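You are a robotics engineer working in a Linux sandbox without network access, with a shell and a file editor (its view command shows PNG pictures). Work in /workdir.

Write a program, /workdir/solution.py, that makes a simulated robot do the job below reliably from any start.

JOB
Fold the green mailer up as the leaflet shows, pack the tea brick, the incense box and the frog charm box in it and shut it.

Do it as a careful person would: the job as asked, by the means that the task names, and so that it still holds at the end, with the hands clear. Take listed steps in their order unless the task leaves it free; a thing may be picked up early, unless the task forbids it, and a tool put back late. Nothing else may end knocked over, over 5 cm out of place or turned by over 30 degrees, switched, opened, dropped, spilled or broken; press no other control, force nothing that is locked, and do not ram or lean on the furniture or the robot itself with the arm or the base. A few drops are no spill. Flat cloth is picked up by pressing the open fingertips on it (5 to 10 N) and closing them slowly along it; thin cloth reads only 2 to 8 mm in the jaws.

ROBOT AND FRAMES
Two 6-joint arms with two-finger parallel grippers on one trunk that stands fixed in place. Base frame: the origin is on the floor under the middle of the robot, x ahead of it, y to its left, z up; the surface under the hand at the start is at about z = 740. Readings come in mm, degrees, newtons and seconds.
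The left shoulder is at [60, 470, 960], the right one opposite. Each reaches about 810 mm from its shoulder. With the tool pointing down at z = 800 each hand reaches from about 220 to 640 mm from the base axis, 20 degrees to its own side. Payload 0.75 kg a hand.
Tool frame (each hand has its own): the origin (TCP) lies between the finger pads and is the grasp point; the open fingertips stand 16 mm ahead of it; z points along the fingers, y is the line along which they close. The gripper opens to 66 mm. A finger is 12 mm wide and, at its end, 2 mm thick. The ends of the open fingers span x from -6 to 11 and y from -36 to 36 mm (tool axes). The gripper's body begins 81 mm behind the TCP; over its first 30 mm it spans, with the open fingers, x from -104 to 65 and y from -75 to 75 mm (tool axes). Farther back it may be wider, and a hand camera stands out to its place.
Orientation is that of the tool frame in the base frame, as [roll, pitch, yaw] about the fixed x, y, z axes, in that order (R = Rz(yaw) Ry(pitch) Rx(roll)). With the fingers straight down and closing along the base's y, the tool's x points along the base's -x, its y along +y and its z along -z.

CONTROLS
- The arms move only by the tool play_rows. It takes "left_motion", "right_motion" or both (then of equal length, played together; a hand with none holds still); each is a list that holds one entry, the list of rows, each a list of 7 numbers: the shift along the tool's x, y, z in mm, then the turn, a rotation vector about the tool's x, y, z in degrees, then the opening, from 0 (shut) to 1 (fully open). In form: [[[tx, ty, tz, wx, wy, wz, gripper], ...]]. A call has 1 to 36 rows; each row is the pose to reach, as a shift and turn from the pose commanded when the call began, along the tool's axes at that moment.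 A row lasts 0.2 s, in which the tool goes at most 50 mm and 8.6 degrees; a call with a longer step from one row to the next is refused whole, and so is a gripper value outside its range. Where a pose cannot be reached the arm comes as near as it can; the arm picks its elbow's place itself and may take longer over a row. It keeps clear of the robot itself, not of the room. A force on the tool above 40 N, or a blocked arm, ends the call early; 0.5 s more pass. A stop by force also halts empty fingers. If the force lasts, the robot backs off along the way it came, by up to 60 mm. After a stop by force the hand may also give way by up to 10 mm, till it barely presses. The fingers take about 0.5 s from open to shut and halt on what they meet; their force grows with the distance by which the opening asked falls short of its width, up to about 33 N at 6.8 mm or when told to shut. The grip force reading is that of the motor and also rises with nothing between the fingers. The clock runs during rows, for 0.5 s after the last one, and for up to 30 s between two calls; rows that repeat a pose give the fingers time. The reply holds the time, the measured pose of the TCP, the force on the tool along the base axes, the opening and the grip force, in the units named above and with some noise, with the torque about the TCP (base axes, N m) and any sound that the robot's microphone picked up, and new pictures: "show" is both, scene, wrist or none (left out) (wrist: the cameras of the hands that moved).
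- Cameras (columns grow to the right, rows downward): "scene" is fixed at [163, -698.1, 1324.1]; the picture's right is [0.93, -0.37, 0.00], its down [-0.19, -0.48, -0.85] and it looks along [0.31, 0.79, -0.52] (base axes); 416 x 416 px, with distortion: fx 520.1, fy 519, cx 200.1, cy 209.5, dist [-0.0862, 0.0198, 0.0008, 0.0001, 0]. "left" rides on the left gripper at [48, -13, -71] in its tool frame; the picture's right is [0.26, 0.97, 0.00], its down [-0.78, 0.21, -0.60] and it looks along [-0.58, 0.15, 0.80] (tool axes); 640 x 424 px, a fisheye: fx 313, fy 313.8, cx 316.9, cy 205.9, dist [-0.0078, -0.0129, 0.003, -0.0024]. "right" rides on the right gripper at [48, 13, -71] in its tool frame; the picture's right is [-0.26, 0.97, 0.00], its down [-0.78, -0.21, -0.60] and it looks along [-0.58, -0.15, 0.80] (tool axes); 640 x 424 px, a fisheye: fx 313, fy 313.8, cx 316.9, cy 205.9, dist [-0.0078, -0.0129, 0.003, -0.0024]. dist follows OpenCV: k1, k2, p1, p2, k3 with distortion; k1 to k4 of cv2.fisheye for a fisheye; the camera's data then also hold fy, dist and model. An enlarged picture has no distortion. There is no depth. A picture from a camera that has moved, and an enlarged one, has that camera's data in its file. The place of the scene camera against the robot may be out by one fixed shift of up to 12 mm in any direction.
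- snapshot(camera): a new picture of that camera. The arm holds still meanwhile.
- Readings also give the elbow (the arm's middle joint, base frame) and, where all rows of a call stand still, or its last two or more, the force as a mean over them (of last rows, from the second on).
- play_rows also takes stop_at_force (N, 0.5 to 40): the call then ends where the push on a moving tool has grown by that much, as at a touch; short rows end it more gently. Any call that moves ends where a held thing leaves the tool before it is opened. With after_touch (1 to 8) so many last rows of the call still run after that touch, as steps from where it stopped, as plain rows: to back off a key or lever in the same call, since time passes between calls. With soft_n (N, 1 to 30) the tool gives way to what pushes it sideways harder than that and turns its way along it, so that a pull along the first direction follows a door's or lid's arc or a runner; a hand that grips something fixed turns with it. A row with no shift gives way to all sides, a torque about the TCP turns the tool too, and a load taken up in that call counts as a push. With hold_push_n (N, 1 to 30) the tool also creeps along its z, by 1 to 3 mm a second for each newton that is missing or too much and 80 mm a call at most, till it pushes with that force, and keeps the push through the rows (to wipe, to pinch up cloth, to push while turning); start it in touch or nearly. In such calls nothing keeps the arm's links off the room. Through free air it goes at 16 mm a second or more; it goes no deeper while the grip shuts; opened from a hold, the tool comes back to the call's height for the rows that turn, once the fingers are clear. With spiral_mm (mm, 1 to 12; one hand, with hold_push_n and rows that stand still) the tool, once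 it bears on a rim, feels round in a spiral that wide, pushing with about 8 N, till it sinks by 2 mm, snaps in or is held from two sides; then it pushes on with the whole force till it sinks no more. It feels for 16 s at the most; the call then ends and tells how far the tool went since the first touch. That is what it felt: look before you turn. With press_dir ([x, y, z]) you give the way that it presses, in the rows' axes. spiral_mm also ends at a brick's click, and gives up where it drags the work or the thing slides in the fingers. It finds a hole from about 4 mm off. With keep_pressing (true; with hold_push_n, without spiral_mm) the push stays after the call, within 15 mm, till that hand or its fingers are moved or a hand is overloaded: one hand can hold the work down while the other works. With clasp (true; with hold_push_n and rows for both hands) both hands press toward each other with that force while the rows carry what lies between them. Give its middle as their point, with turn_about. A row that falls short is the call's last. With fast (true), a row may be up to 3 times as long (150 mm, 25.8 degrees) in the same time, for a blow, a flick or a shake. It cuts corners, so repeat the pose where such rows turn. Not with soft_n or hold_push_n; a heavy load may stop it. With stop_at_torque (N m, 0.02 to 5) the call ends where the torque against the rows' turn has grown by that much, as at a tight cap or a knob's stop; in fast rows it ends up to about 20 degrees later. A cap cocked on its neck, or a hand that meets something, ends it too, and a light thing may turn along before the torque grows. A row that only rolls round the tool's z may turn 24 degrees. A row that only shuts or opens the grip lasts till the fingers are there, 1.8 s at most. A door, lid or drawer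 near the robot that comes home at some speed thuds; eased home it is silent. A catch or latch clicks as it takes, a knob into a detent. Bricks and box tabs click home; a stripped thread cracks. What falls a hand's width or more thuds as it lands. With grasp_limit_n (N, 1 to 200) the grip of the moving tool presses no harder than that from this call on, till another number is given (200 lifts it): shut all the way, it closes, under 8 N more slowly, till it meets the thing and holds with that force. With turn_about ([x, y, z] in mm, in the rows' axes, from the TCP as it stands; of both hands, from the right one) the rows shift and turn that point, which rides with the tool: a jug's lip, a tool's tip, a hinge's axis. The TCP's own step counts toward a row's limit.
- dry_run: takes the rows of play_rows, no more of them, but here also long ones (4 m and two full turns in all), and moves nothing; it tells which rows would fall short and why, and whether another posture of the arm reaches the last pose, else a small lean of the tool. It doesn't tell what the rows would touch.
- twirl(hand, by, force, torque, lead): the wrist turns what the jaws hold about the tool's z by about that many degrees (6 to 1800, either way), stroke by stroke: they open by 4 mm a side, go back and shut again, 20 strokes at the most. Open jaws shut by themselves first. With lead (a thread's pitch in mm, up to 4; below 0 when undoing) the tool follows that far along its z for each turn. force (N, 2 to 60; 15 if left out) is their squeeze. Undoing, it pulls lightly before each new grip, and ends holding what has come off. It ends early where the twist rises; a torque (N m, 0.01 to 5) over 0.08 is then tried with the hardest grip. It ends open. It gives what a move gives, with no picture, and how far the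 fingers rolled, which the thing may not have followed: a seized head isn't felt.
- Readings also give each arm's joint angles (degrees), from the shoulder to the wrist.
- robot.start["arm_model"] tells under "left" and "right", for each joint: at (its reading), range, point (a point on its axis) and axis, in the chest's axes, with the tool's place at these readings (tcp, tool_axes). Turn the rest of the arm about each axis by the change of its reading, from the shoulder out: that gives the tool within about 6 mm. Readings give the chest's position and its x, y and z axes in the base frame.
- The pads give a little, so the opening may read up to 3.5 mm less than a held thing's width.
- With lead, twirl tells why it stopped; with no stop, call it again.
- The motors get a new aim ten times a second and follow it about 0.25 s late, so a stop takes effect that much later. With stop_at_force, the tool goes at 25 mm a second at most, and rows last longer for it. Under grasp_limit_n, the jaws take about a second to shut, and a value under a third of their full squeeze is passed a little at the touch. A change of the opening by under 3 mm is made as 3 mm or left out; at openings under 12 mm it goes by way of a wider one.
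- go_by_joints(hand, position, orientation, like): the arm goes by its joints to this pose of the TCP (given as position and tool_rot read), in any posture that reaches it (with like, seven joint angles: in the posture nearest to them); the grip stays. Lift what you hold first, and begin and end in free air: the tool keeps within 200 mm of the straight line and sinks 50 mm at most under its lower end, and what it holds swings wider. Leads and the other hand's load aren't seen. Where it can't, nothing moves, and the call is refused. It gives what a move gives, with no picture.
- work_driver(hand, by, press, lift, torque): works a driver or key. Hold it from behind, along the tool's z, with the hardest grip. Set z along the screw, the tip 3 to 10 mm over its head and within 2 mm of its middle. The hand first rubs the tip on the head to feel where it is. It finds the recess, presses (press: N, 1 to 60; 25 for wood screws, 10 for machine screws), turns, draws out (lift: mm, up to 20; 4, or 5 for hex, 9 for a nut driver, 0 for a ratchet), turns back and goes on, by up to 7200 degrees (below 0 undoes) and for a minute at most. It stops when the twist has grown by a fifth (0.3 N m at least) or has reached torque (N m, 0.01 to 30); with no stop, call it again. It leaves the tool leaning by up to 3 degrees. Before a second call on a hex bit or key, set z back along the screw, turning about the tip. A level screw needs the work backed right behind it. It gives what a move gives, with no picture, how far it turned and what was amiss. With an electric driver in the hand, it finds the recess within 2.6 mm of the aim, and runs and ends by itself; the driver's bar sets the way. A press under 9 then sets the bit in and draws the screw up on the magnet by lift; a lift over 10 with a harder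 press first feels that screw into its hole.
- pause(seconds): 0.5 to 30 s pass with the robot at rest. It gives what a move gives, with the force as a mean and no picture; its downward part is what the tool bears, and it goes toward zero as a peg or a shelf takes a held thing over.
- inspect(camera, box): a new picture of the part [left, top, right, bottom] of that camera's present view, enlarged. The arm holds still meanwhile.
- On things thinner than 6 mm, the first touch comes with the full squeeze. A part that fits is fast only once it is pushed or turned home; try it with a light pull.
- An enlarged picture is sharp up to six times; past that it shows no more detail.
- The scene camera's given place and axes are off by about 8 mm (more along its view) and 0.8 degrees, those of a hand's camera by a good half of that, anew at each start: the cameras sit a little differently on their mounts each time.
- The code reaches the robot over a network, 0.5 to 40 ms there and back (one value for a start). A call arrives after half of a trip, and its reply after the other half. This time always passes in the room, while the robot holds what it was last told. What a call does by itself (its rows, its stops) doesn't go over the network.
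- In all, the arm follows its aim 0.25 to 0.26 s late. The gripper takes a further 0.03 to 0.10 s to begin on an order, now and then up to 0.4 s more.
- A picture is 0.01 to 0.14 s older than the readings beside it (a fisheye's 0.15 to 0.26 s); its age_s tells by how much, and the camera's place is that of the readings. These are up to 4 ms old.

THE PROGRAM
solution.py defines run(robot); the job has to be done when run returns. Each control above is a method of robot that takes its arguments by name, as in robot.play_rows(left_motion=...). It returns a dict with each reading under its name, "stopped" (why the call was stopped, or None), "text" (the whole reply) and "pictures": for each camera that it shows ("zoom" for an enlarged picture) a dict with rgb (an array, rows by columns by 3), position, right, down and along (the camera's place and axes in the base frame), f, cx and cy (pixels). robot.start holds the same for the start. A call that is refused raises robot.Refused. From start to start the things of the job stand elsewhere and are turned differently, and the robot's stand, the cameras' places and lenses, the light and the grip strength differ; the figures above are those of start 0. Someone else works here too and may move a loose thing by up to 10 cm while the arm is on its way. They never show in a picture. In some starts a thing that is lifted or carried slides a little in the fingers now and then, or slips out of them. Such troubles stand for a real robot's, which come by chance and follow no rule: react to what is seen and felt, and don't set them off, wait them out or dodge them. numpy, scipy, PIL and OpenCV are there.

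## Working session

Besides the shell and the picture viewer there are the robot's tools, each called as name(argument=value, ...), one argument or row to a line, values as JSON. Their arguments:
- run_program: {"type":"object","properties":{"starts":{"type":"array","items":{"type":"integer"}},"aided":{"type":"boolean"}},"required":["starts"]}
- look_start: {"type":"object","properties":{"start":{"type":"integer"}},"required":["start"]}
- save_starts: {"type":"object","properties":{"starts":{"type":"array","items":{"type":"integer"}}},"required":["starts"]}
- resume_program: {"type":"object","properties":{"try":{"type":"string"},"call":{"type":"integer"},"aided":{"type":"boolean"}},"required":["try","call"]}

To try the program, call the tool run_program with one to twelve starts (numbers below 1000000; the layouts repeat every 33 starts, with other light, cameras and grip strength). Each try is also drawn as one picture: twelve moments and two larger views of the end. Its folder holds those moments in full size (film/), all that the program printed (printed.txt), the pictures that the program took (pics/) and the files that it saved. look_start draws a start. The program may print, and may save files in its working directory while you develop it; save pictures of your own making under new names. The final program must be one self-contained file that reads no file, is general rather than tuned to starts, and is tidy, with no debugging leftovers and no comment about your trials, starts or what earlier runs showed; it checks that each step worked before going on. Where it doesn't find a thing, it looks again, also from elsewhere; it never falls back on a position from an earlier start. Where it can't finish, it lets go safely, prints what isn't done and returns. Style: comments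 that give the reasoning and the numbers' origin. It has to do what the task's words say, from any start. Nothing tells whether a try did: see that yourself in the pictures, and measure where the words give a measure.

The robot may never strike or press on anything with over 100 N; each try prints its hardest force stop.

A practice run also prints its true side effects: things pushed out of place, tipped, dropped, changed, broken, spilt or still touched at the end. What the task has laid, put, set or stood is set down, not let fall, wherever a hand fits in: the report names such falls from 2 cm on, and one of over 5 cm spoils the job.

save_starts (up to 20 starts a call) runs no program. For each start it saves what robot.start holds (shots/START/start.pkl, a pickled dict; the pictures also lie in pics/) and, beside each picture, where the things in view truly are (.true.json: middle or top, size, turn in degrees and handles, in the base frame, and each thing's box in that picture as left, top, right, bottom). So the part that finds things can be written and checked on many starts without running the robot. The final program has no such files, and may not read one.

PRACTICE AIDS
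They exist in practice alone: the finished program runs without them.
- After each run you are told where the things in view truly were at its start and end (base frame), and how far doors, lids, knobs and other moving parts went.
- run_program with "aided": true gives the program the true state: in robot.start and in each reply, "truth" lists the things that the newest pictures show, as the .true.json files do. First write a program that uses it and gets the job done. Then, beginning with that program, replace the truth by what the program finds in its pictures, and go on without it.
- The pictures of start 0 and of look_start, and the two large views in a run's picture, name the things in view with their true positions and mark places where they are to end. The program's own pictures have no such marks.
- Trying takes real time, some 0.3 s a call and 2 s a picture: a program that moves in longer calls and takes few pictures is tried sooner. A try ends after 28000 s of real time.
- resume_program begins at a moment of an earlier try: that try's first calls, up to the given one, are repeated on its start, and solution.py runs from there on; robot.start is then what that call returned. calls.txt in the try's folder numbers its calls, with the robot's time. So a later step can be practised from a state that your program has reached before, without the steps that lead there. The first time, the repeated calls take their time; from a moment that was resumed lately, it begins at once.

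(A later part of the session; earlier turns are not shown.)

```bash
cd /workdir && cat src/g_fold.py src/h_shut.py; cat src/mk.sh
```

```text
    # -- Helpers for all steps. Panels are named as for the left side: 1 is the own side, -1 the other.

    def key(self, name):
        return name if isinstance(name, str) else (name[0], name[1] * self.side)

    def fold(self, *names):
        return sum(self.mailer.folds[self.key(name)] for name in names)

    def shaped(self, shape):
        return self.mailer.changed({self.key(name): fold for name, fold in shape.items()})

    def expect(self, shape):
        self.mailer = self.shaped(shape)

    def placed(self, name, changes=()):
        return folded({**{panel: self.fold(panel) for panel in PANELS}, **dict(changes)})[name]

    def spot(self, name, point, changes=()):
        """Where a point of the flat blank's panel is, with the given creases changed."""
        axes, shift = self.placed(name, changes)
        return axes @ point + shift

    def riding(self, name, pose, changes=()):
        """A pose given against the flat blank's panel, carried along with it."""
        axes, shift = self.placed(name, changes)
        return Pose(axes @ pose.at + shift, axes @ pose.axes, pose.grip, axes @ pose.push)

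    def standing(self, without=()):
        """Points on whatever stands up from the table, save the named panels and items."""
        cloud = np.vstack([self.mailer.cloud([self.key(name) for name in without]),
                           *(points for name, points in self.things.items() if name not in without)])
        return cloud[cloud[:, 2] > TABLE + 8]

    def is_free(self, arm, stroke, need=6):
        """Whether the arm can make the stroke at ease, and without touching anything that stands."""
        ease, rows = self.rehearse(arm, stroke)
        cloud = self.obstacles(arm)
        cloud = cloud[cloud[:, 2] > TABLE + 8]
        return ease > 15 and all(hand_distance(*arm.pose(q), grip, cloud) > need for q, grip, _ in rows)

    def clearance(self, arm, stroke, cloud, avoid=np.zeros((0, 3))):
        """The least room in a stroke: at the joints, from deck, leaflet and table, from the cloud, and from the
        space that the other hand needs. Each is counted so that 15 is just enough."""
        room, rows = self.rehearse(arm, stroke)
        if room < 16:
            return room - 100
        for q, grip, _ in rows[::2]:
            at = arm.pose(q)
            points = hand_points(*at, grip)
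            room = min(room, deck_distance(points) + 5, leaflet_distance(points) + 30,
                       points[-len(BODY_POINTS):, 2].min() - TABLE + 10,
                       hand_distance(*at, grip, cloud) + 12, hand_distance(*at, grip, avoid) - 8)
        return room

    def ranked(self, arm, strokes, without=PANELS, avoid=np.zeros((0, 3))):
        """The strokes {(look, lean aside, ...): parts}, those first that leave the arm most room. They may touch the
        panels in `without`."""
        cloud = self.standing(without)
        scores = {stance: min(self.clearance(arm, sum(parts, []), cloud, avoid), 32) - abs(stance[1]) / 5
                  for stance, parts in strokes.items()}
        order = sorted(scores, key=scores.get, reverse=True)
        self.report('choose', order[0], scores[order[0]])
        return [strokes[stance] for stance in order if stance == order[0] or scores[stance] > 8]

    def lift_off(self, arm, step=None):
        """Takes the force off, then the hand away: back along its fingers, unless told otherwise."""
        pose = self.aim(arm).moved(push=NONE)
        step = -50 * pose.axes[:, 2] if step is None else step
        self.go(arm, pose)
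        self.go(arm, pose.moved(step / 5), pose.moved(step), speed=10)

    def let_go(self, arm):
        held = self.aim(arm).moved(push=NONE)
        if arm.gap > 1:
            self.go(arm, held, held, *[held.moved(grip=max(arm.grip, .45))] * 3, grasp_limit_n=200)
        self.lift_off(arm)

    def stand_back(self, arm):
        self.swing(arm, vec(*self.WATCH), 1)

    def hands_off(self):
        for arm in self.arms.values():
            if arm.push.any():
                self.let_go(arm)
        for arm in self.arms.values():
            self.stand_back(arm)

    def press(self, arm, force):
        """Leans on what lies under the hand."""
        arm.goal = arm.q.copy()
        self.play({arm: [(arm.goal, arm.grip, -k * force * UP) for k in (.5, 1)]})
        if abs(arm.force[2] - force) > 4:
            self.play({arm: [(arm.goal, arm.grip, arm.push + np.clip(arm.force[2] - force, -8, 8) * UP)]})
        self.report('press', (self.frame.T @ arm.force).round())

    def check_hold(self):
        """A hand that takes hold drags the mailer a little; more than that means that it has missed."""
        was = self.mailer
        self.locate()
        if norm(self.mailer.origin - was.origin) > 15 or abs(wrap(self.mailer.yaw - was.yaw)) > 8:
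            raise Trouble('the mailer is not where it was')

    def pin(self, points, stroke, shapes=(), force=24, stay=False):
        """The other hand pins the mailer to the table, at one of the points where it is clear of the own hand's
        stroke and of the shapes that the card will take. Returns whether there was such a place."""
        card = np.vstack([self.standing(), *(self.shaped(shape).cloud() for shape in shapes)])
        spot = self.mailer.origin + self.frame @ vec(*points[0], CARD)[:3]
        card = card[(card[:, 2] > TABLE + 8) & (np.linalg.norm(card - spot, axis=1) > 14)]
        hand, held = self.sweep(self.own, stroke), self.aim(self.other)
        if held.push.any() and any(norm(held.at[:2] - point[:2]) < 12 for point in points):
            if hand_distance(*self.to_base(held), 0, card) > 6 and hand_distance(*self.to_base(held), 0, hand) > 22:
                return True
        for pose in self.free_poses(self.other, points, hand, card)[:40]:
            for arm in self.arms.values():
                if arm.push.any():
                    self.let_go(arm)
            if not stay:
                self.stand_back(self.own)
            down = [pose.moved(-height * pose.axes[:, 2]) for height in (50, 12, 0)]
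            if self.is_free(self.other, down[:2], 1):
                self.report('pin', pose.at, pose.axes[:, 2], hand_distance(*self.to_base(pose), 0, card))
                self.approach(self.other, down)
                self.go(self.other, down[1], speed=10)
                self.go(self.other, down[2], speed=2)
                self.press(self.other, force)
                if not stay:
                    self.check_hold()
                return True
        return False

    def prepare(self, strokes, points, shapes=(), without=PANELS, force=24, pinned=None):
        """Takes the best of the own hand's strokes for which the other can pin the mailer (during its first `pinned`
        parts, or all), and goes to its start. Returns its parts."""
        for parts in self.ranked(self.own, strokes, without)[:5]:
            if self.pin(points, sum(parts[:pinned], []), shapes, force):
                self.approach(self.own, sum(parts, []))
                return parts
        raise Trouble('no place to hold the mailer')

    def slide(self, x, y, yaw):
        """Both hands press on the blank and slide it to a new place."""
        self.hands_off()
        self.face(1)
        step, spin = self.frame.T @ (vec(x, y, TABLE) - self.mailer.origin), wrap(yaw - self.mailer.yaw)
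        shares = np.r_[0, steps(0, 1, 1 / max(norm(step) / 8, abs(spin) / 2.5, 1))]
        flat, strokes = self.fold('back') < 5, []
        for arm in (self.own, self.other):
            if flat:
                places = [(along, 115, CARD) for along in (0, 40, 85, 170)]
            elif arm.sign in self.locked:
                places = [(0, 85, 70)]
            else:
                rise = np.cumsum([0] + [self.fold((name, arm.sign)) for name, _ in SIDE_CREASES])
                places = [(0, out, CARD) for out, creases in ((175, 3), (148, 1), (125, 1), (50, 0), (10, 0)) if rise[creases] < 5]
            options, cloud = [], self.obstacles(arm)
            cloud = cloud[cloud[:, 2] > TABLE + 8]
            for (along, out, height), look, lean, ahead in itertools.product(places, range(0, 360, 30), (0, 12, 24), (0, -12)):
                axes = upright(look, ahead, lean * arm.sign)
                stroke = [Pose(rz(spin * k) @ vec(along, out * arm.sign, height + 1) + step * k,
                               rz(-self.mailer.yaw if flat else spin * k) @ axes) for k in shares]
                moments = [self.to_base(stroke[k]) for k in (0, len(stroke) // 2, -1)]
                room = min(28, *(max(map(arm.ease, arm.postures(*at)), default=0) for at in moments))
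                if room > 15:
                    # The blank may overhang the table's near edge, so it is pressed only where it is sure to lie.
                    room = min(room, hand_distance(*moments[0], 0, cloud[cloud[:, 2] > TABLE + height]) + 12,
                               *(min(deck_distance(hand_points(*at, 0)), at[0][0] - TABLE_EDGE + 5) for at in moments))
                if room > 15:
                    options.append((room - along / 100 + out / 100 + flat * lean / 10, stroke))
            for _, stroke in sorted(options, key=lambda option: -option[0]):
                path = [stroke[0].moved(-60 * stroke[0].axes[:, 2]), *stroke]
                if self.rehearse(arm, path)[0] > 15 and self.is_free(arm, [path[0], path[1].moved(8 * UP)], 3):
                    break
            else:
                raise Trouble('the blank lies out of reach')
            self.report('slide', stroke[0].at, stroke[0].axes[:, 2])
            strokes.append(stroke)
            self.approach(arm, path)
        self.go_both(*([s[0].moved(-9 * s[0].axes[:, 2])] for s in strokes), speed=10)
        self.go_both(*([s[0].moved(-2 * UP), s[0].moved(push=-13 * UP)] for s in strokes), speed=2)
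        # The table's friction would hold the soft arms back: it is fed forward.
        self.go_both(*([b.moved(push=arm.push + 5 * (b.at - a.at) / max(norm(b.at - a.at), 1)) for a, b in zip(s, s[1:])]
                       for s, arm in zip(strokes, self.arms.values())))
        self.peek('slid')
        self.go_both(*([s[-1].moved(push=-6 * UP), s[-1], s[-1], s[-1].moved(-60 * s[-1].axes[:, 2])] for s in strokes), speed=8)
        self.mailer = self.mailer.changed({'x': x, 'y': y, 'yaw': yaw})

    # -- Raising panels that lie flat

    def rim(self, flap, angle, height=0.):
        """The flap's edge, on its outer face, with the creases bent by `angle` in all."""
        return self.spot(flap.panel, vec(*flap.edge, height), dict.fromkeys(flap.creases, angle / len(flap.creases)))

    def scoop(self, flap, top, hold, preload):
        """Lifts a flap that lies flat. One finger is set on the table beside its cut edge, and the jaws press it
        against that edge with a limited force, so that friction carries the edge up."""
        arm, way, first = self.own, flap.way, max(self.fold(*flap.creases), 0)

        def rise(angle):
            return self.rim(flap, angle, CARD / 2) - self.rim(flap, first, CARD / 2)

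        beside = self.rim(flap, first) * (1, 1, 0) + 7 * way
        path = [60 * UP, NONE, rise(top / 2), rise(top), rise(top) + 40 * UP]
        stroke, = self.prepare({stance: [[finger_at(beside + step, flap.tool(stance, 10), -way) for step in path]]
                                for stance in STANCES}, hold)
        self.go(arm, stroke[1].moved(12 * UP), speed=10)
        self.go(arm, stroke[1].moved(-UP), speed=2)
        self.press(arm, 8)
        # The leaning jaw climbs as it closes, and would slip off the top of the edge: it is kept pressed down.
        holder, start = self.aim(self.other), self.aim(arm).moved(grip=0)
        touch = min(3, .4 * preload)
        self.go(arm, *[start.moved(push=-10 * UP - touch * way * k) for k in (0, 0, 0, .5, 1, 1, 1)], grasp_limit_n=touch)
        if arm.gap < 30:
            raise Trouble('the finger missed the edge')
        start = start.moved(-(66 - arm.gap) / 2 * sin(10) * UP)
        # The table holds the blank with only a quarter of the holder's force, so the holder pushes back.
        self.go(self.other, holder.moved(push=holder.push + .6 * preload * way))
        self.go(arm, *[start.moved(push=-10 * UP - preload * way * k) for k in (.5, .75, 1, 1)], grasp_limit_n=.5 * preload)
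        self.peek('loaded')
        lever = norm(rise(first + 60))
        angles = first + np.cumsum(np.minimum(np.arange(60) / 2, 4)) * 57.3 / lever  # a gentle start, then 4 mm a row
        self.go(arm, *(start.moved(rise(a), push=min((a - first) / 4, preload / 5) * flap.along(a + 90) - preload * flap.along(.6 * a))
                       for a in [*angles[angles < top], top]))
        self.peek('up')
        self.go_both([self.aim(arm).moved(push=NONE, grip=1)] * 3, [holder])
        self.go(arm, stroke[-1], speed=10, grasp_limit_n=200)
        self.expect(dict.fromkeys(flap.creases, set_after(top) / len(flap.creases)))

    def behind(self, flap, look, angle, lean, depth, grip):
        """A finger behind the flap, its tip `depth` past the edge. Till the flap leans away from the finger, its
        edge bears on the finger's face: the pad, or with the jaws shut the flank, which tapers by 25 degrees."""
        face = 90 - lean + (0 if grip else 25)
        tip = self.rim(flap, angle) - depth * flap.along(max(face, angle))
        tip[2] = max(tip[2], 6)
        return finger_at(tip, flap.tool(look, lean), -flap.way, grip)

    def cam(self, flap, stance, angles, leans, depth, grip):
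        """Poses that take a raised flap through the angles by its edge. `leans` pairs angles with the hand's lean."""
        poses = [self.behind(flap, stance, a, np.interp(a, *leans), depth, grip) for a in angles]
        start = poses[0].moved(11 * flap.way)
        return [start.moved(50 * UP + 14 * flap.way), start, *poses]

    def arc(self, flap, stance, keys, grip=0):
        """Poses of a fingertip on a flap's outer face, through keys of distance from the crease, angle and lean."""
        crease = PANELS[flap.creases[0]][2]
        hinge = vec(*flap.edge, CARD / 2) * (1 - np.abs(flap.way)) + crease * flap.way
        keys = np.array(keys, float)
        keys = [keys[0]] + [a + k * (b - a) for a, b in zip(keys, keys[1:]) for k in steps(0, 1, 5 / max(abs(b - a)[1], 5))]
        return [finger_at(hinge + radius * flap.along(angle) + 2.5 * flap.along(angle - 90), flap.tool(stance, lean),
                          -flap.way, grip) for radius, angle, lean in keys]

    def push_over(self, flap, hold, stances, stroke_for, forces=()):
        """Bends a wall over with the stroke, in the stance that suits it best, pressing it down before the way back."""
        there, back = self.prepare({stance: stroke_for(stance) for stance in stances}, hold,
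                                   [dict.fromkeys(flap.creases, a) for a in steps(0, 165 if forces else 90, 15)])
        self.go(self.own, *there, speed=12)
        self.peek('there')
< truncated lines 257-325 >
...ngle in [first, *steps(first, top, 6)]:
                shape = {ear: angle, wall: np.interp(angle, (-10, 50, 100, 150), (self.fold(wall), 85, 78, 68))}
                point = vec(way * (WALL + np.interp(angle, (80, 140), (27, 15))), EAR + 33, -2)
                axes = upright(look, 0, np.interp(angle, (60, top), leans))
                poses.append(Pose(self.spot(ear, point, shape), rz(way * np.interp(angle, (0, 70, top), headings)) @ axes))
            leave = poses[:-int((top - 65) / 6):-1]
            return [poses[0].moved(-60 * poses[0].axes[:, 2]), *poses], leave + [leave[-1].moved(vec(0, 40, 40))]
        ends = {'back': [((55, 55), (-25, 5, 30)), ((55, 55), (-15, 10, 35))],
                'front': [((45, 35), (-8, 5, 25)), ((40, 25), (0, 15, 35))]}[wall]
        push, leave = self.prepare({(look, 0, *end): stroke(look, *end) for look in range(0, 360, 30) for end in ends},
                                   BASE_POINTS + [(0, -125)], without=['front', 'back', ear], force=19)
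        self.go(arm, *push, speed=10)
        self.peek('in')
        self.go(arm, *leave)
        self.expect({ear: set_after(top), wall: min(self.fold(wall), 70)})

    def stand_back_wall(self, side):
        """Folding the ears has bent the back wall out again: a push on the lid's wing stands it up."""
        self.face(side)
        first = self.fold('back') - 12

        def stroke(stance):
            axes = rz(-28) @ upright(stance[0], 0, 60 + stance[1] / 2)
            poses = [Pose(self.spot(('wing', 1), vec(WALL + 112, 116, -2), {'back': a}), axes) for a in [first, *steps(first, 96, 4)]]
            return [poses[0].moved(-50 * axes[:, 2]), *poses], [poses[-6], poses[-6].moved(-50 * axes[:, 2])]
        self.push_over(Flap(['back'], 'back', (LID, 0)), BASE_POINTS + [(0, -125)], itertools.product(range(0, 360, 30), ASIDE), stroke)

    # -- The side walls

    def hold_front(self, avoid, depth=17, force=10):
        """The other hand pinches the front wall, stands it upright and bears down on it, which holds the whole box."""
        arm, first = self.other, self.fold('front')

        def stroke(look, aside):
            # As far out as the finger's flank, which widens by 25 degrees, still misses the side wall.
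            y = -74 - depth * sin(aside) / cos(aside) + (3 + .47 * depth / cos(aside)) / cos(aside)

            def at(angle, grip=0.):
                pose = Pose((-117.8 + depth, y, CARD / 2), ry(-90) @ upright(look, 0, aside), grip)
                return self.riding('front', pose, {'front': angle})
            enter = at(first, .45)
            return [enter.moved(-45 * enter.axes[:, 2]), enter, at(first), at(first)], [at(a) for a in [first, *steps(first, 91, 3)]]
        strokes = {(look, 0, aside): stroke(look, aside) for look in (90, -90) for aside in (-25, -33, -40, -46)}
        enter, pull = self.ranked(arm, strokes, ['front'], avoid)[0]
        self.approach(arm, enter + pull)
        self.go(arm, *enter, speed=10)
        self.go(arm, *pull, *[pull[-1].moved(push=-force * UP)] * 2, speed=4)
        self.expect({'front': 91})
        self.peek('front held')
        self.check_hold()

    def over_side(self, y, z, lean, x, clear, force):
        """The inner finger's tip at (y, z), and the outer one at x, `clear` of the upright side wall or as wide as it
        goes."""
        axes = turn(-6 * Y) @ upright(180 + max(lean, 0), 0, lean)  # turned, or the wrist would meet its stop
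        across, jaws = vec(0, SIDE + CARD / 2 + clear - y, 68 - z), axes[:, 1] * np.sign(axes[1, 1])
        gap = np.clip(max(across @ jaws, across[1] / jaws[1]), 0, 66)
        return finger_at(vec(x - gap * jaws[0], y, z), axes, Y, gap / 66, -force * Y)

    def on_top_fold(self, side, top, depth, lean, force, slant):
        """The shut hand's flank, `depth` from the tip, on the fold over the side wall. It pushes down along that
        wall, or by `slant` further inward."""
        fold = self.spot(('top', 1), vec(-18, INNER, 0), zip(SIDE_CREASES, (side, top)))
        tip = fold - depth * vec(0, sin(lean), cos(lean)) + (1.5 + depth / 2) * vec(0, cos(lean), -sin(lean))
        axes = turn(-6 * Y) @ upright(180 + 1.3 * max(lean, 0), 0, lean)  # turned, or the wrist would meet its stop
        return Pose(tip, axes, 0, -force * vec(0, cos(side - slant), sin(side - slant)))

    def crease_stroke(self):
        """Of the two creases over a side wall, the one that gives first takes most of the bend, but the tab goes home
        only if both have been square. So the flank of the hand bears on the very fold between them: across the
        upright wall to crack the first crease, then along the leaning wall to iron it over."""
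        side, top, inner = (self.fold(name) for name in SIDE_CREASES)
        iron = [(55, 80, 16, -28, 20, -4), (42, 100, 16, -31, 22, -8), (42, 100, 16, -31, 22, -8), (46, 60, 16, -25, 0, 0)]
        if top > 30:
            rise, iron = [self.on_top_fold(side - 5, top, 16, -25, 0, 0)], [(side, top, 16, -25, 0, 0), (side, 85, 16, -25, 22, 0), *iron[1:]]
        else:
            rise = through(self.on_top_fold, (side - 5, top, 14, 26, 0, 0), (65, 3, 16, 26, 0, 0), (90, 3, 18, 0, 2, 70))
            iron = [(90, 3, 18, 0, 2, 70), (90, 22, 17, -10, 19, 70), (90, 45, 16, -22, 20, 62), (90, 40, 16, -22, 1, 62),
                    (62, 36, 16, -25, 0, 5), (61, 50, 16, -25, 14, 5), *iron]
        iron = through(self.on_top_fold, *iron)
        return [rise[0].moved(vec(0, 42, 75)), rise[0].moved(42 * Y), *rise], iron + [iron[-1].moved(vec(0, 25, 15)), iron[-1].moved(vec(0, 25, 60))]

    def roll_stroke(self):
        """The open hand sweeps in above the ears till its outer finger has the side wall upright; only then can the inner
        wall pass the ears. The inner finger takes it round, low down, or the tab would jam on the floor."""
        sweep = through(self.over_side, (148, 77, 26, -26, 150, 0), (90, 77, 26, -26, 90, 0), (60, 77, 31, -26, 30, 0),
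                        (42, 77, 31, -26, 3, 2), (42, 77, 31, -26, -1.5, 5))
        keys = [(-6, 39, 31, -26, 5), (10, 41, 14, -26, 5), (26, 44, -3, -24, 3), (45, 50, -5, -15, 1), (75, 59, -5, -6, 0),
                (88, 59, -5, -4, 0)]
        arc = [(81.5 - 2.5 * sin(a) - reach * cos(a), 69 + 2.5 * cos(a) - reach * sin(a), lean, x, -1.5, force)
               for a, reach, lean, x, force in keys]
        return [sweep[0].moved(60 * UP), *sweep], through(self.over_side, *arc)

    def roll_side(self):
        """Rolls the inner wall over, squeezes it to the side wall and presses both down till the tab clicks."""
        arm = self.own
        if self.fold(*SIDE_CREASES[1:]) < 165:
            self.locked.discard(self.side)
        if not self.other.push.any() or self.aim(self.other).at[2] < 30:
            self.hands_off()
            self.locate()
            stroke = sum(self.crease_stroke() + self.roll_stroke(), [])
            self.hold_front(self.sweep(arm, stroke + [stroke[-1].moved(90 * UP, grip=.5)]), force=14)
        (rise, iron), (sweep, arc), holder = self.crease_stroke(), self.roll_stroke(), self.aim(self.other)
        self.approach(arm, rise + iron + sweep + arc)
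        self.go(arm, *rise, speed=10)
        for part, tag in ((iron, 'ironed'), (sweep, 'stood'), (arc[:9], 'rolled'), (arc[9:], 'over')):
            rows = self.track(arm, part, 15)
            back = [(self.other.goal, 0, self.frame @ holder.push - .75 * push * (1, 1, 0)) for _, _, push in rows]
            self.play({arm: rows, self.other: back})
            self.peek(tag)
        clamp = Pose((-2, 85, 14), turn(-6 * Y) @ upright(180))
        self.go(arm, arc[-1].moved(grip=0), arc[-1].moved(grip=0), clamp, clamp)
        for squeeze, forces in ((10, (10, 18, 24, 24)), (19, (12, 22, 29, 29))):
            if self.side not in self.locked:
                self.go(arm, clamp, clamp, *(clamp.moved(push=-force * UP) for force in forces), grasp_limit_n=squeeze)
                self.peek('down')
                self.go(arm, clamp, clamp)
        self.go(arm, *(clamp.moved(grip=grip) for grip in (.2, .3, .4, .5, .5)), grasp_limit_n=200)
        self.lift_off(arm, 90 * UP)
        self.expect(dict(zip(SIDE_CREASES, (90, 78, 102))))
        self.check_hold()
        if self.fold(*SIDE_CREASES[1:]) < 165:
            return
        top = Pose((0, 83, 70), turn(-12 * Y) @ upright(180, 0, 8))
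        self.approach(arm, [top.moved(40 * UP), top])
        self.go(arm, top.moved(10 * UP))
        self.go(arm, top, speed=2)
        for force in (12, 21, 27):
            self.go(arm, *[top.moved(push=-force * UP)] * 2)
            self.peek(force)
            if force > 20 and self.side in self.locked:
                break
        self.lift_off(arm)
        if self.side in self.locked:
            self.expect(dict.fromkeys([*SIDE_CREASES, 'front', 'back', ('front ear', 1), ('back ear', 1)], 90))
            self.let_go(self.other)
    # -- The lid

    def fold_tuck(self, top):
        """Pinches the tuck flap from the side and rolls it over. A mere push would bend the lid's crease instead."""
        arm, first, rest = self.own, self.fold('tuck'), set_after(top)

        def stroke(look, slant):
            def at(angle, grip=0.):
                pose = Pose((TUCK + 33, 46, CARD / 2), rz(-slant) @ upright(look, 0, 90), grip)
                return self.riding('tuck', pose, {'tuck': angle})
            enter, leave = at(first, .5), at(rest, .5)
            return ([enter.moved(-55 * enter.axes[:, 2]), enter, at(first), at(first)], [at(a) for a in steps(first, top, 5)],
                    [*(at(a) for a in steps(top, rest, 8)), leave, leave, leave.moved(-55 * leave.axes[:, 2])])
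        strokes = {(look, 0, slant): stroke(look, slant) for look in (0, 180) for slant in (10, 20, 30)}
        enter, roll, leave = self.ranked(arm, strokes, ['tuck'])[0]
        tuck = [self.shaped({'tuck': a}).cloud([name for name in PANELS if name != 'tuck']) for a in (60, 90, top)]
        self.hold_front(np.vstack([self.sweep(arm, enter + roll + leave), *tuck]), 22, 18)
        self.approach(arm, enter + roll + leave)
        self.go(arm, *enter, speed=10)
        self.peek('pinched')
        self.go(arm, *roll)
        self.peek('rolled')
        self.go(arm, *leave, speed=10)
        self.expect({'tuck': rest})
        self.let_go(self.other)

    def fold_wing(self, top):
        """One finger takes the wing round till it nearly lies on the lid, while the other backs the lid."""
        arm, wing = self.own, ('wing', 1)
        first = self.fold(wing) - 15

        def stroke(look, lean):
            poses = []
            for angle in [first, *steps(first, top, 6)]:
                point = self.spot(wing, vec(LID + 52, WING + np.interp(angle, (40, 120), (46, 36)), -.5), {wing: angle})
                behind = self.spot('lid', vec(LID + 52, 0, -np.interp(angle, (90, 130), (12, .5))))[0]
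                axes = rz(np.interp(angle, (0, 80), (-25, 0))) @ upright(look, 0, lean)
                poses.append(finger_at(point, axes, X, np.clip((behind - point[0]) / 66, 0, 1)))
            leave = poses[:-int((top - 65) / 6):-2]
            return [poses[0].moved(-50 * poses[0].axes[:, 2]), *poses], leave + [leave[-1].moved(vec(0, 45, 30))]
        strokes = {(look, 0, lean): stroke(look, lean) for look in (90, -90) for lean in (50, 60, 70)}
        push, leave = self.prepare(strokes, FAR_RIM[1:], without=['lid', wing], force=16)
        self.go(arm, *push, speed=10)
        self.peek('wing')
        self.go(arm, *leave)
        self.expect({wing: set_after(top)})
        self.let_go(self.other)

    def shut(self):
        """One finger bends the tuck flap in while the other pushes the lid down."""
        arm, lid, first = self.own, self.fold('lid'), self.fold('tuck') - 15

        def stroke(look, aside, y):
            def wedge(lid, tuck):
                shape, lean = {'lid': lid, 'tuck': tuck}, np.interp(lid, (0, 50, 72), (0, -18, -25))
                point = self.spot('tuck', vec(TUCK + np.interp(lid, (50, 72), (34, 22)), y, -.5), shape)
                normal, on_lid = self.placed('lid', shape)[0][:, 2], self.spot('lid', vec(TUCK, y, -.5), shape)
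                gap = (on_lid - point) @ normal / (ry(lean)[:, 0] @ normal) + np.interp(tuck, (60, 100), (15, 0))
                push = -UP * np.interp(tuck, (first + 15, first + 40), (0, 2.5))
                return finger_at(point, ry(lean) @ upright(look, 0, aside), X, np.clip(gap / 66, 0, 1), push)
            poses = [wedge(lid, tuck) for tuck in [first, *steps(first, 118, 6)]]
            poses += [wedge(angle, np.interp(angle, (50, 72), (118, 106))) for angle in steps(lid, 72, 3)]
            last = poses[-1]
            on_lid = self.placed('lid', {'lid': 72})
            point = on_lid[0].T @ (last.at + last.axes[:, 1] * np.sign(last.axes[0, 1]) * 33 * last.grip - on_lid[1])
            press = [finger_at(self.spot('lid', point, {'lid': angle}), ry(np.interp(angle, (72, 78), (-25, 3))) @ upright(look, 0, aside),
                               -X, np.interp(angle, (72, 75, 80), (last.grip, last.grip + .05, 1)), -5 * UP) for angle in steps(72, 90, 1.5)]
            return [poses[0].moved(-50 * poses[0].axes[:, 2]), *poses], press
        strokes = {(look, 0, aside, y): stroke(look, aside, y) for look in (90, -90) for aside in (10, 20, 30) for y in (-30, -10)}
        carry, press = self.prepare(strokes, FAR_RIM, [{'lid': a, 'tuck': 115} for a in (30, 60, 90)], ['lid', 'tuck', 'front'])
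        self.go(arm, *carry[:-8], speed=10)
        self.peek('carried')
        self.go(arm, *carry[-8:], speed=10)
        self.peek('entered')
        self.go(arm, *press, speed=8)
        self.peek('down')
        for force in (12, 20):
            self.go(arm, *[press[-1].moved(push=-force * UP)] * 2)
        self.peek('pressed')
        self.expect({'lid': 90, 'tuck': 90})
        self.hands_off()

#!/bin/bash
# [ST="088_start25@382 088_start5@side1"] mk.sh trial.py embeds those states;  mk.sh alone builds the final program
cd /workdir/src; cat [a-s]_*.py > ../solution.py
if [ -n "$1" ]; then
  if [ -n "$ST" ]; then python3 - >> ../solution.py <<PY
import glob,sys,os,pickle
out=[]
for spec in '$ST'.split():
    d,name=spec.split('@'); d='/workdir/runs/'+d; marks=[l.split() for l in open(d+'/marks.txt')]
    n=int(name if name.isdigit() else dict(marks)[name]); f=f'{d}/at_{n}.pkl'
    if not os.path.exists(f):
        st=pickle.load(open(d+'/state_%s.pkl'%[m for m,c in marks if int(c)<=n][-1],'rb'))
        e=[x for x in pickle.load(open(d+'/log.pkl','rb')) if x['n']==n][0]
        if name.isdigit():
            for k in(1,-1): st['arms'][k].update(e['arm'][k])
            st['mailer']=e['mailer']; st['rest'].update(n=n,side=e['side'],seen={},t=e.get('time',0))
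        pickle.dump(st,open(f,'wb'))
    out.append(open(f,'rb').read()); print(spec,n,file=sys.stderr)
print('STATE=',out)
PY
  fi
  cat z_dev.py "$@" >> ../solution.py
fi
python3 -m py_compile ../solution.py
```

```bash
cd /workdir && sed -n 255,328p src/g_fold.py; Q=1 python3 dev/evs.py 103_start17 103_start29
```

```text
        self.go(self.own, *there, speed=12)
        self.peek('there')
        for force in forces:
            self.go(self.own, *[there[-1].moved(push=-k * force * UP) for k in (.8, 1, 1)])
            self.peek(force)
        self.go(self.own, *back, speed=12)
        self.expect(dict.fromkeys(flap.creases, 85))

    def lift_by(self, flap, crease, give, top, holds, last_lean):
        """Pinches a raised flap and pulls the panels that it hangs on up by it, about `crease`. That gives by some
        degrees already while the flap is stood up."""
        arm, first = self.own, self.fold(*flap.creases) - 10
        shares = np.maximum([self.fold(name) for name in flap.creases], 1)
        angles = [self.fold(crease) + give, *steps(self.fold(crease) + give, top, 5)]
        leans = np.interp(angles, (0, top / 2, top), (10, 5, last_lean))
        shapes = [{crease: a, **dict(zip(flap.creases, (90 - lean - a) * shares / shares.sum()))} for a, lean in zip(angles, leans)]
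        grasp = vec(*flap.edge, CARD / 2) - 24 * flap.way

        def strokes(stance):
            grab = self.cam(flap, stance, [first, *steps(first, 80, 4)], [(30, 80), (22, 10)], 24, .7)
            return grab, [Pose(self.spot(flap.panel, grasp, shape), flap.tool(stance, lean)) for shape, lean in zip(shapes, leans)]
        grab, pull = self.prepare({stance: strokes(stance) for stance in STANCES}, holds[0], pinned=1)
        self.go(arm, *grab[1:], speed=10)
        self.peek('cam')
        self.go(arm, *[finger_at(pull[0].at + 1.5 * flap.way, pull[0].axes, -flap.way, g) for g in (.6, .5, .4, .3, .2, .1, 0, 0)])
        self.expect(shapes[0])
        self.peek('pinched')
        if not .8 < arm.gap < 6:
            raise Trouble('the flap is not in the jaws')
        if not self.pin(holds[1], pull, shapes[::3], stay=True):
            raise Trouble('no place to hold the mailer')
        self.go(arm, *pull, speed=12)
        self.peek('pulled')
        rest = pull[int(len(pull) * .6)]
        self.go(arm, *pull[:int(len(pull) * .6):-1], rest, rest.moved(grip=.8), rest.moved(grip=.8))
        self.go(arm, rest.moved(60 * UP, grip=.8))
        self.expect({**{name: shapes[0][name] / 2 for name in flap.creases}, crease: set_after(top)})

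    # -- The front and back walls and their ears

    def raise_back(self):
        flap = Flap(['back'], 'back', (LID, -35))
        over = [(56, min(self.fold('back') - 5, 70), 62), (56, 75, 56), (56, 100, 35), (58, 135, 10), (59, 158, 0)]

        def stroke(stance):
            poses = self.arc(flap, stance, over)
            away = [poses[0].moved(vec(90, 0, 30)), poses[0].moved(vec(40, 0, 0))]
            return away + poses, poses[::-1] + away[::-1]
        self.push_over(flap, [(0, -145), (0, -152)], itertools.product((0, 45, -45, 90, -90, 112, -112), (0, 12, 24, 34)), stroke, (16, 23, 29))

    def raise_front(self):
        flap = Flap(['front'], 'front', (-117.8, -55))
        first = self.fold('front') - 10

        def stroke(stance):
            leans = [(60, 110, 135, 165), (12, 18, 28, 35)]
            lift = self.cam(flap, stance, [first, *steps(first, first + 12, 2), *steps(first + 12, 100, 4)], leans, 14, 1)
            over = [(54, 104, 18), (57, 135, 28), (58, 158, 35)]
            back = self.arc(flap, stance, over[::-1] + [(54, 70, 18)], .45)
            return lift + self.arc(flap, stance, over, .45), back + [back[-1].moved(60 * UP)]
        self.push_over(flap, [(0, -145), (10, -152)], STANCES, stroke, (16, 23, 29))

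    def fold_ear(self, wall, top):
        """Sweeps an ear in with the shut hand, which lies well over to pass under the lid's wing. The push ends low
        on the ear, where it has little leverage to bend the wall back."""
        arm, ear, way = self.own, (wall + ' ear', 1), PANELS[wall][1][0]
        first = min(self.fold(ear) - 25, -35)

        def stroke(look, leans, headings):
            poses = []
            for angle in [first, *steps(first, top, 6)]:
                shape = {ear: angle, wall: np.interp(angle, (-10, 50, 100, 150), (self.fold(wall), 85, 78, 68))}
                point = vec(way * (WALL + np.interp(angle, (80, 140), (27, 15))), EAR + 33, -2)
                axes = upright(look, 0, np.interp(angle, (60, top), leans))
103_start17 pose mean 0.2 0.3 0.0 sd 0.5 0.8 0.2 max 1.5 3.7 0.6 cpu 0.8 misfit>60: 2 432
103_start29 pose mean -0.3 0.1 -0.1 sd 0.5 1.0 0.2 max 1.2 2.3 0.5 cpu 1.0 misfit>60: 3 916
back -0.1±0.5/2 | front ear 29.5±42.0/92 | side -1.9±7.0/29 | back ear 0.1±1.4/13 | wing -0.0±2.3/21 | inner -31.2±36.2/145 | lid 0.1±0.5/2 | front 0.3±1.0/5 | tuck -0.3±0.7/3
```

```bash
cd /workdir && python3 dev/evs.py 103_start29 | cut -c1-170 | head -50
```

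```text
103_start29 pose mean -0.3 0.1 -0.1 sd 0.5 1.0 0.2 max 1.2 2.3 0.5 cpu 1.0 misfit>60: 3 916
   11 191 raising the back w -1 v 1 mis 0 d -1.1 -1.1 -0.3 BE+=-12+9 
   12 208 sliding the mailer 1 v 2 mis 724 d -0.7 0.6 0.0 
   13 220 sliding the mailer 1 v 2 mis 476 d -0.0 0.3 -0.2 
   15 237 raising the front  -1 v 1 mis 0 d -0.4 -1.0 -0.3 FE+=-11+9 
   19 286 folding the ears i 1 v 2 mis 4 d 0.1 -0.1 -0.2 FE+=1-8 
   36 452 raising the side w 1 v 1 mis 0 d -0.3 -1.7 -0.0 I+=99-114 
   37 470 raising the side w 1 v 2 mis 0 d -0.4 -0.3 -0.1 FE+=89+91 
   38 479 raising the side w -1 v 1 mis 12 d -0.5 -0.8 -0.1 FE+=89+90 I+=85-39 
   39 493 raising the side w -1 v 1 mis 0 d -0.6 -0.7 -0.1 FE+=89+90 I+=85-39 
   40 501 raising the side w -1 v 1 mis 0 d -0.5 -0.6 -0.1 FE+=89+90 I+=85-39 
   41 511 raising the side w -1 v 1 mis 0 d -0.5 -0.7 -0.0 FE+=89+91 I+=85-39 
   42 519 raising the side w -1 v 2 mis 0 d -0.6 0.1 0.1 FE+=89+91 
   43 525 raising the side w -1 v 1 mis 0 d -0.7 0.0 0.0 FE+=90+90 I+=85-39 
   44 548 raising the side w -1 v 1 mis 0 d 0.1 -0.5 -0.1 FE+=89+89 I+=85-39 I-=97-145 
   45 569 raising the side w -1 v 2 mis 0 d -0.1 0.2 0.0 FE+=90+90 FE-=89+89 I-=89-65 
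   46 594 packing the tea br 1 v 1 mis 0 d -0.3 -0.4 -0.1 FE+=90+89 FE-=89+90 I+=85-39 
   47 615 making room -1 -1 v 1 mis 0 d 0.1 -0.1 -0.1 FE+=89+89 I+=85-39 
   48 637 making room 1 1 v 1 mis 0 d 0.9 0.9 -0.1 FE-=90+89 I-=90-65 
   49 660 packing the incens 1 v 1 mis 0 d 0.4 1.3 -0.2 FE+=89+91 FE-=89+90 I-=90-65 
   50 674 making room 1 1 v 2 mis 0 d -0.3 0.1 -0.0 FE+=89+90 FE-=89+91 I+=85-39 I-=90-65 
   51 682 making room 1 1 v 2 mis 0 d -0.2 0.1 -0.0 FE+=89+90 FE-=89+90 I+=85-39 I-=90-65 
   52 695 packing the frog c 1 v 1 mis 0 d 0.2 1.2 0.1 FE+=89+91 FE-=89+91 I-=90-65 
   53 709 packing the frog c 1 v 2 mis 916 d -0.1 0.2 0.1 FE+=89+90 FE-=89+91 I+=85-38 I-=90-64 
   54 719 sliding the mailer 1 v 2 mis 0 d -0.3 0.4 -0.0 FE+=90+90 FE-=89+90 I+=85-38 I-=90-64 
   55 723 sliding the mailer 1 v 1 mis 0 d 0.7 1.0 -0.1 FE+=90+90 FE-=89+90 I+=85-38 I-=84-64 
   56 735 sliding the mailer 1 v 2 mis 0 d -0.2 0.1 -0.0 FE+=89+90 FE-=89+91 I-=84-64 
   57 739 folding the wings  1 v 1 mis 0 d -0.1 0.8 0.0 FE+=89+91 FE-=89+91 I+=85-38 I-=85-64 
   58 750 folding the wings  1 v 2 mis 0 d -0.4 -0.1 -0.1 FE+=89+91 FE-=89+90 I-=85-64 
   59 756 folding the wings  -1 v 1 mis 0 d -0.7 -0.8 -0.5 FE+=89+90 W+=116-21 FE-=89+90 I+=85-38 I-=85-64 
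   60 769 folding the wings  -1 v 2 mis 0 d -0.4 0.2 0.2 FE+=90+91 FE-=90+90 I-=85-64 
   61 784 sliding the mailer 1 v 2 mis 0 d -0.2 -0.1 -0.0 FE+=90+90 FE-=89+90 I-=85-64 
   62 789 sliding the mailer 1 v 1 mis 0 d 0.4 0.5 -0.0 FE-=90+89 I-=86-64 
   63 806 sliding the mailer 1 v 2 mis 0 d -0.4 0.1 -0.1 FE+=90+90 FE-=90+90 I+=85-38 I-=86-64 
back -0.1±0.4/2 | lid 0.0±0.5/2 | tuck -0.1±0.5/2 | front ear 36.3±44.3/91 | back ear -0.0±1.1/9 | wing 0.0±2.2/21 | side -0.2±1.0/4 | inner -26.2±31.1/145 | front 0.0±0.
```

```bash
cd /workdir && cat > dev/vw.py <<'EOF'
# vw.py run i... : pictures of mailer looks with the estimate's wire (W=true|est|none), cropped to the mailer
exec(open('/workdir/dev/ds.py').read())
ims=[]; W=os.environ.get('W','est'); SC=float(os.environ.get('SC',2))
for spec in sys.argv[1:]:
    run,idx=spec.split(':'); b,D=load(run); looks=[o for o in D['looks'] if o['use'][0]=='mailer']
    res=pickle.load(open(f'/workdir/tmp/ev_{run}.pkl','rb')) if W=='est' else None
    for i in map(int,idx.split(',')):
        o=looks[i]; m=Mailer(*(res[i]['est'] if res else o['after']))
        for a,q,p in restore(b,o):
            p=a.camera(p,q); im=wire(p,m,SC) if W!='none' else cv2.resize(p['rgb'],None,fx=SC,fy=SC,interpolation=cv2.INTER_CUBIC)
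            if 'FULL' not in os.environ:
                u,v=project(p,m.origin+30*UP)[0]; h=int(os.environ.get('H',100)); u=int(np.clip(u,h,640-h)); v=int(np.clip(v,h,424-h))
                im=im[int((v-h)*SC):int((v+h)*SC),int((u-h)*SC):int((u+h)*SC)]
            ims.append(label(im,f'{run[-7:]} {i} {a.name[0]}'))
cols=int(os.environ.get('C',3)); sheet(ims,cols,ims[0].shape[1])
EOF
W=none SC=2.2 python3 dev/vw.py 103_start29:36,37,44,45
```

```text
(no output)
```

View /workdir/tmp/s.png

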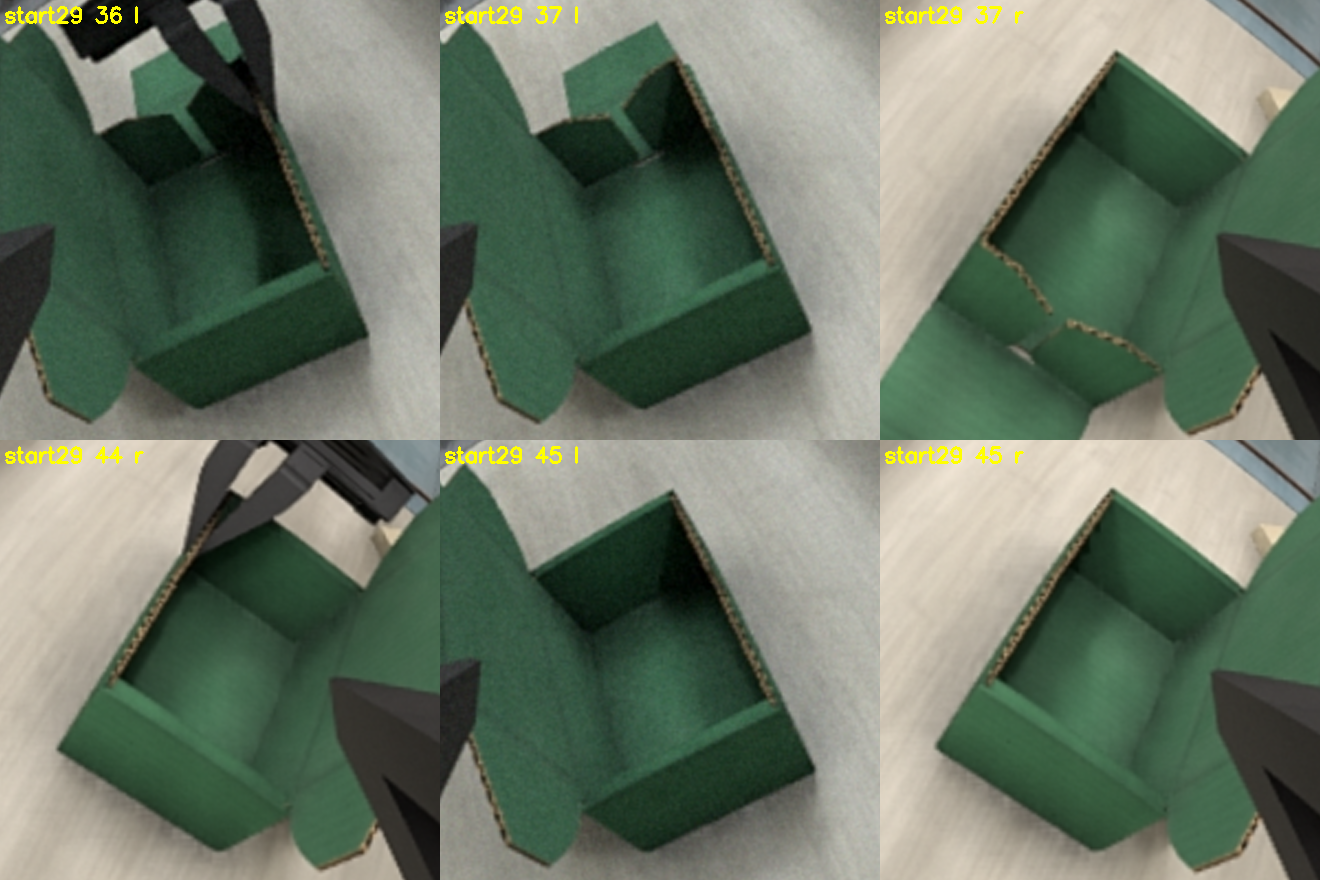

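```bash
cd /workdir && FULL=1 SC=1 C=2 python3 dev/vw.py 103_start29:12,53
```

```text
(no output)
```

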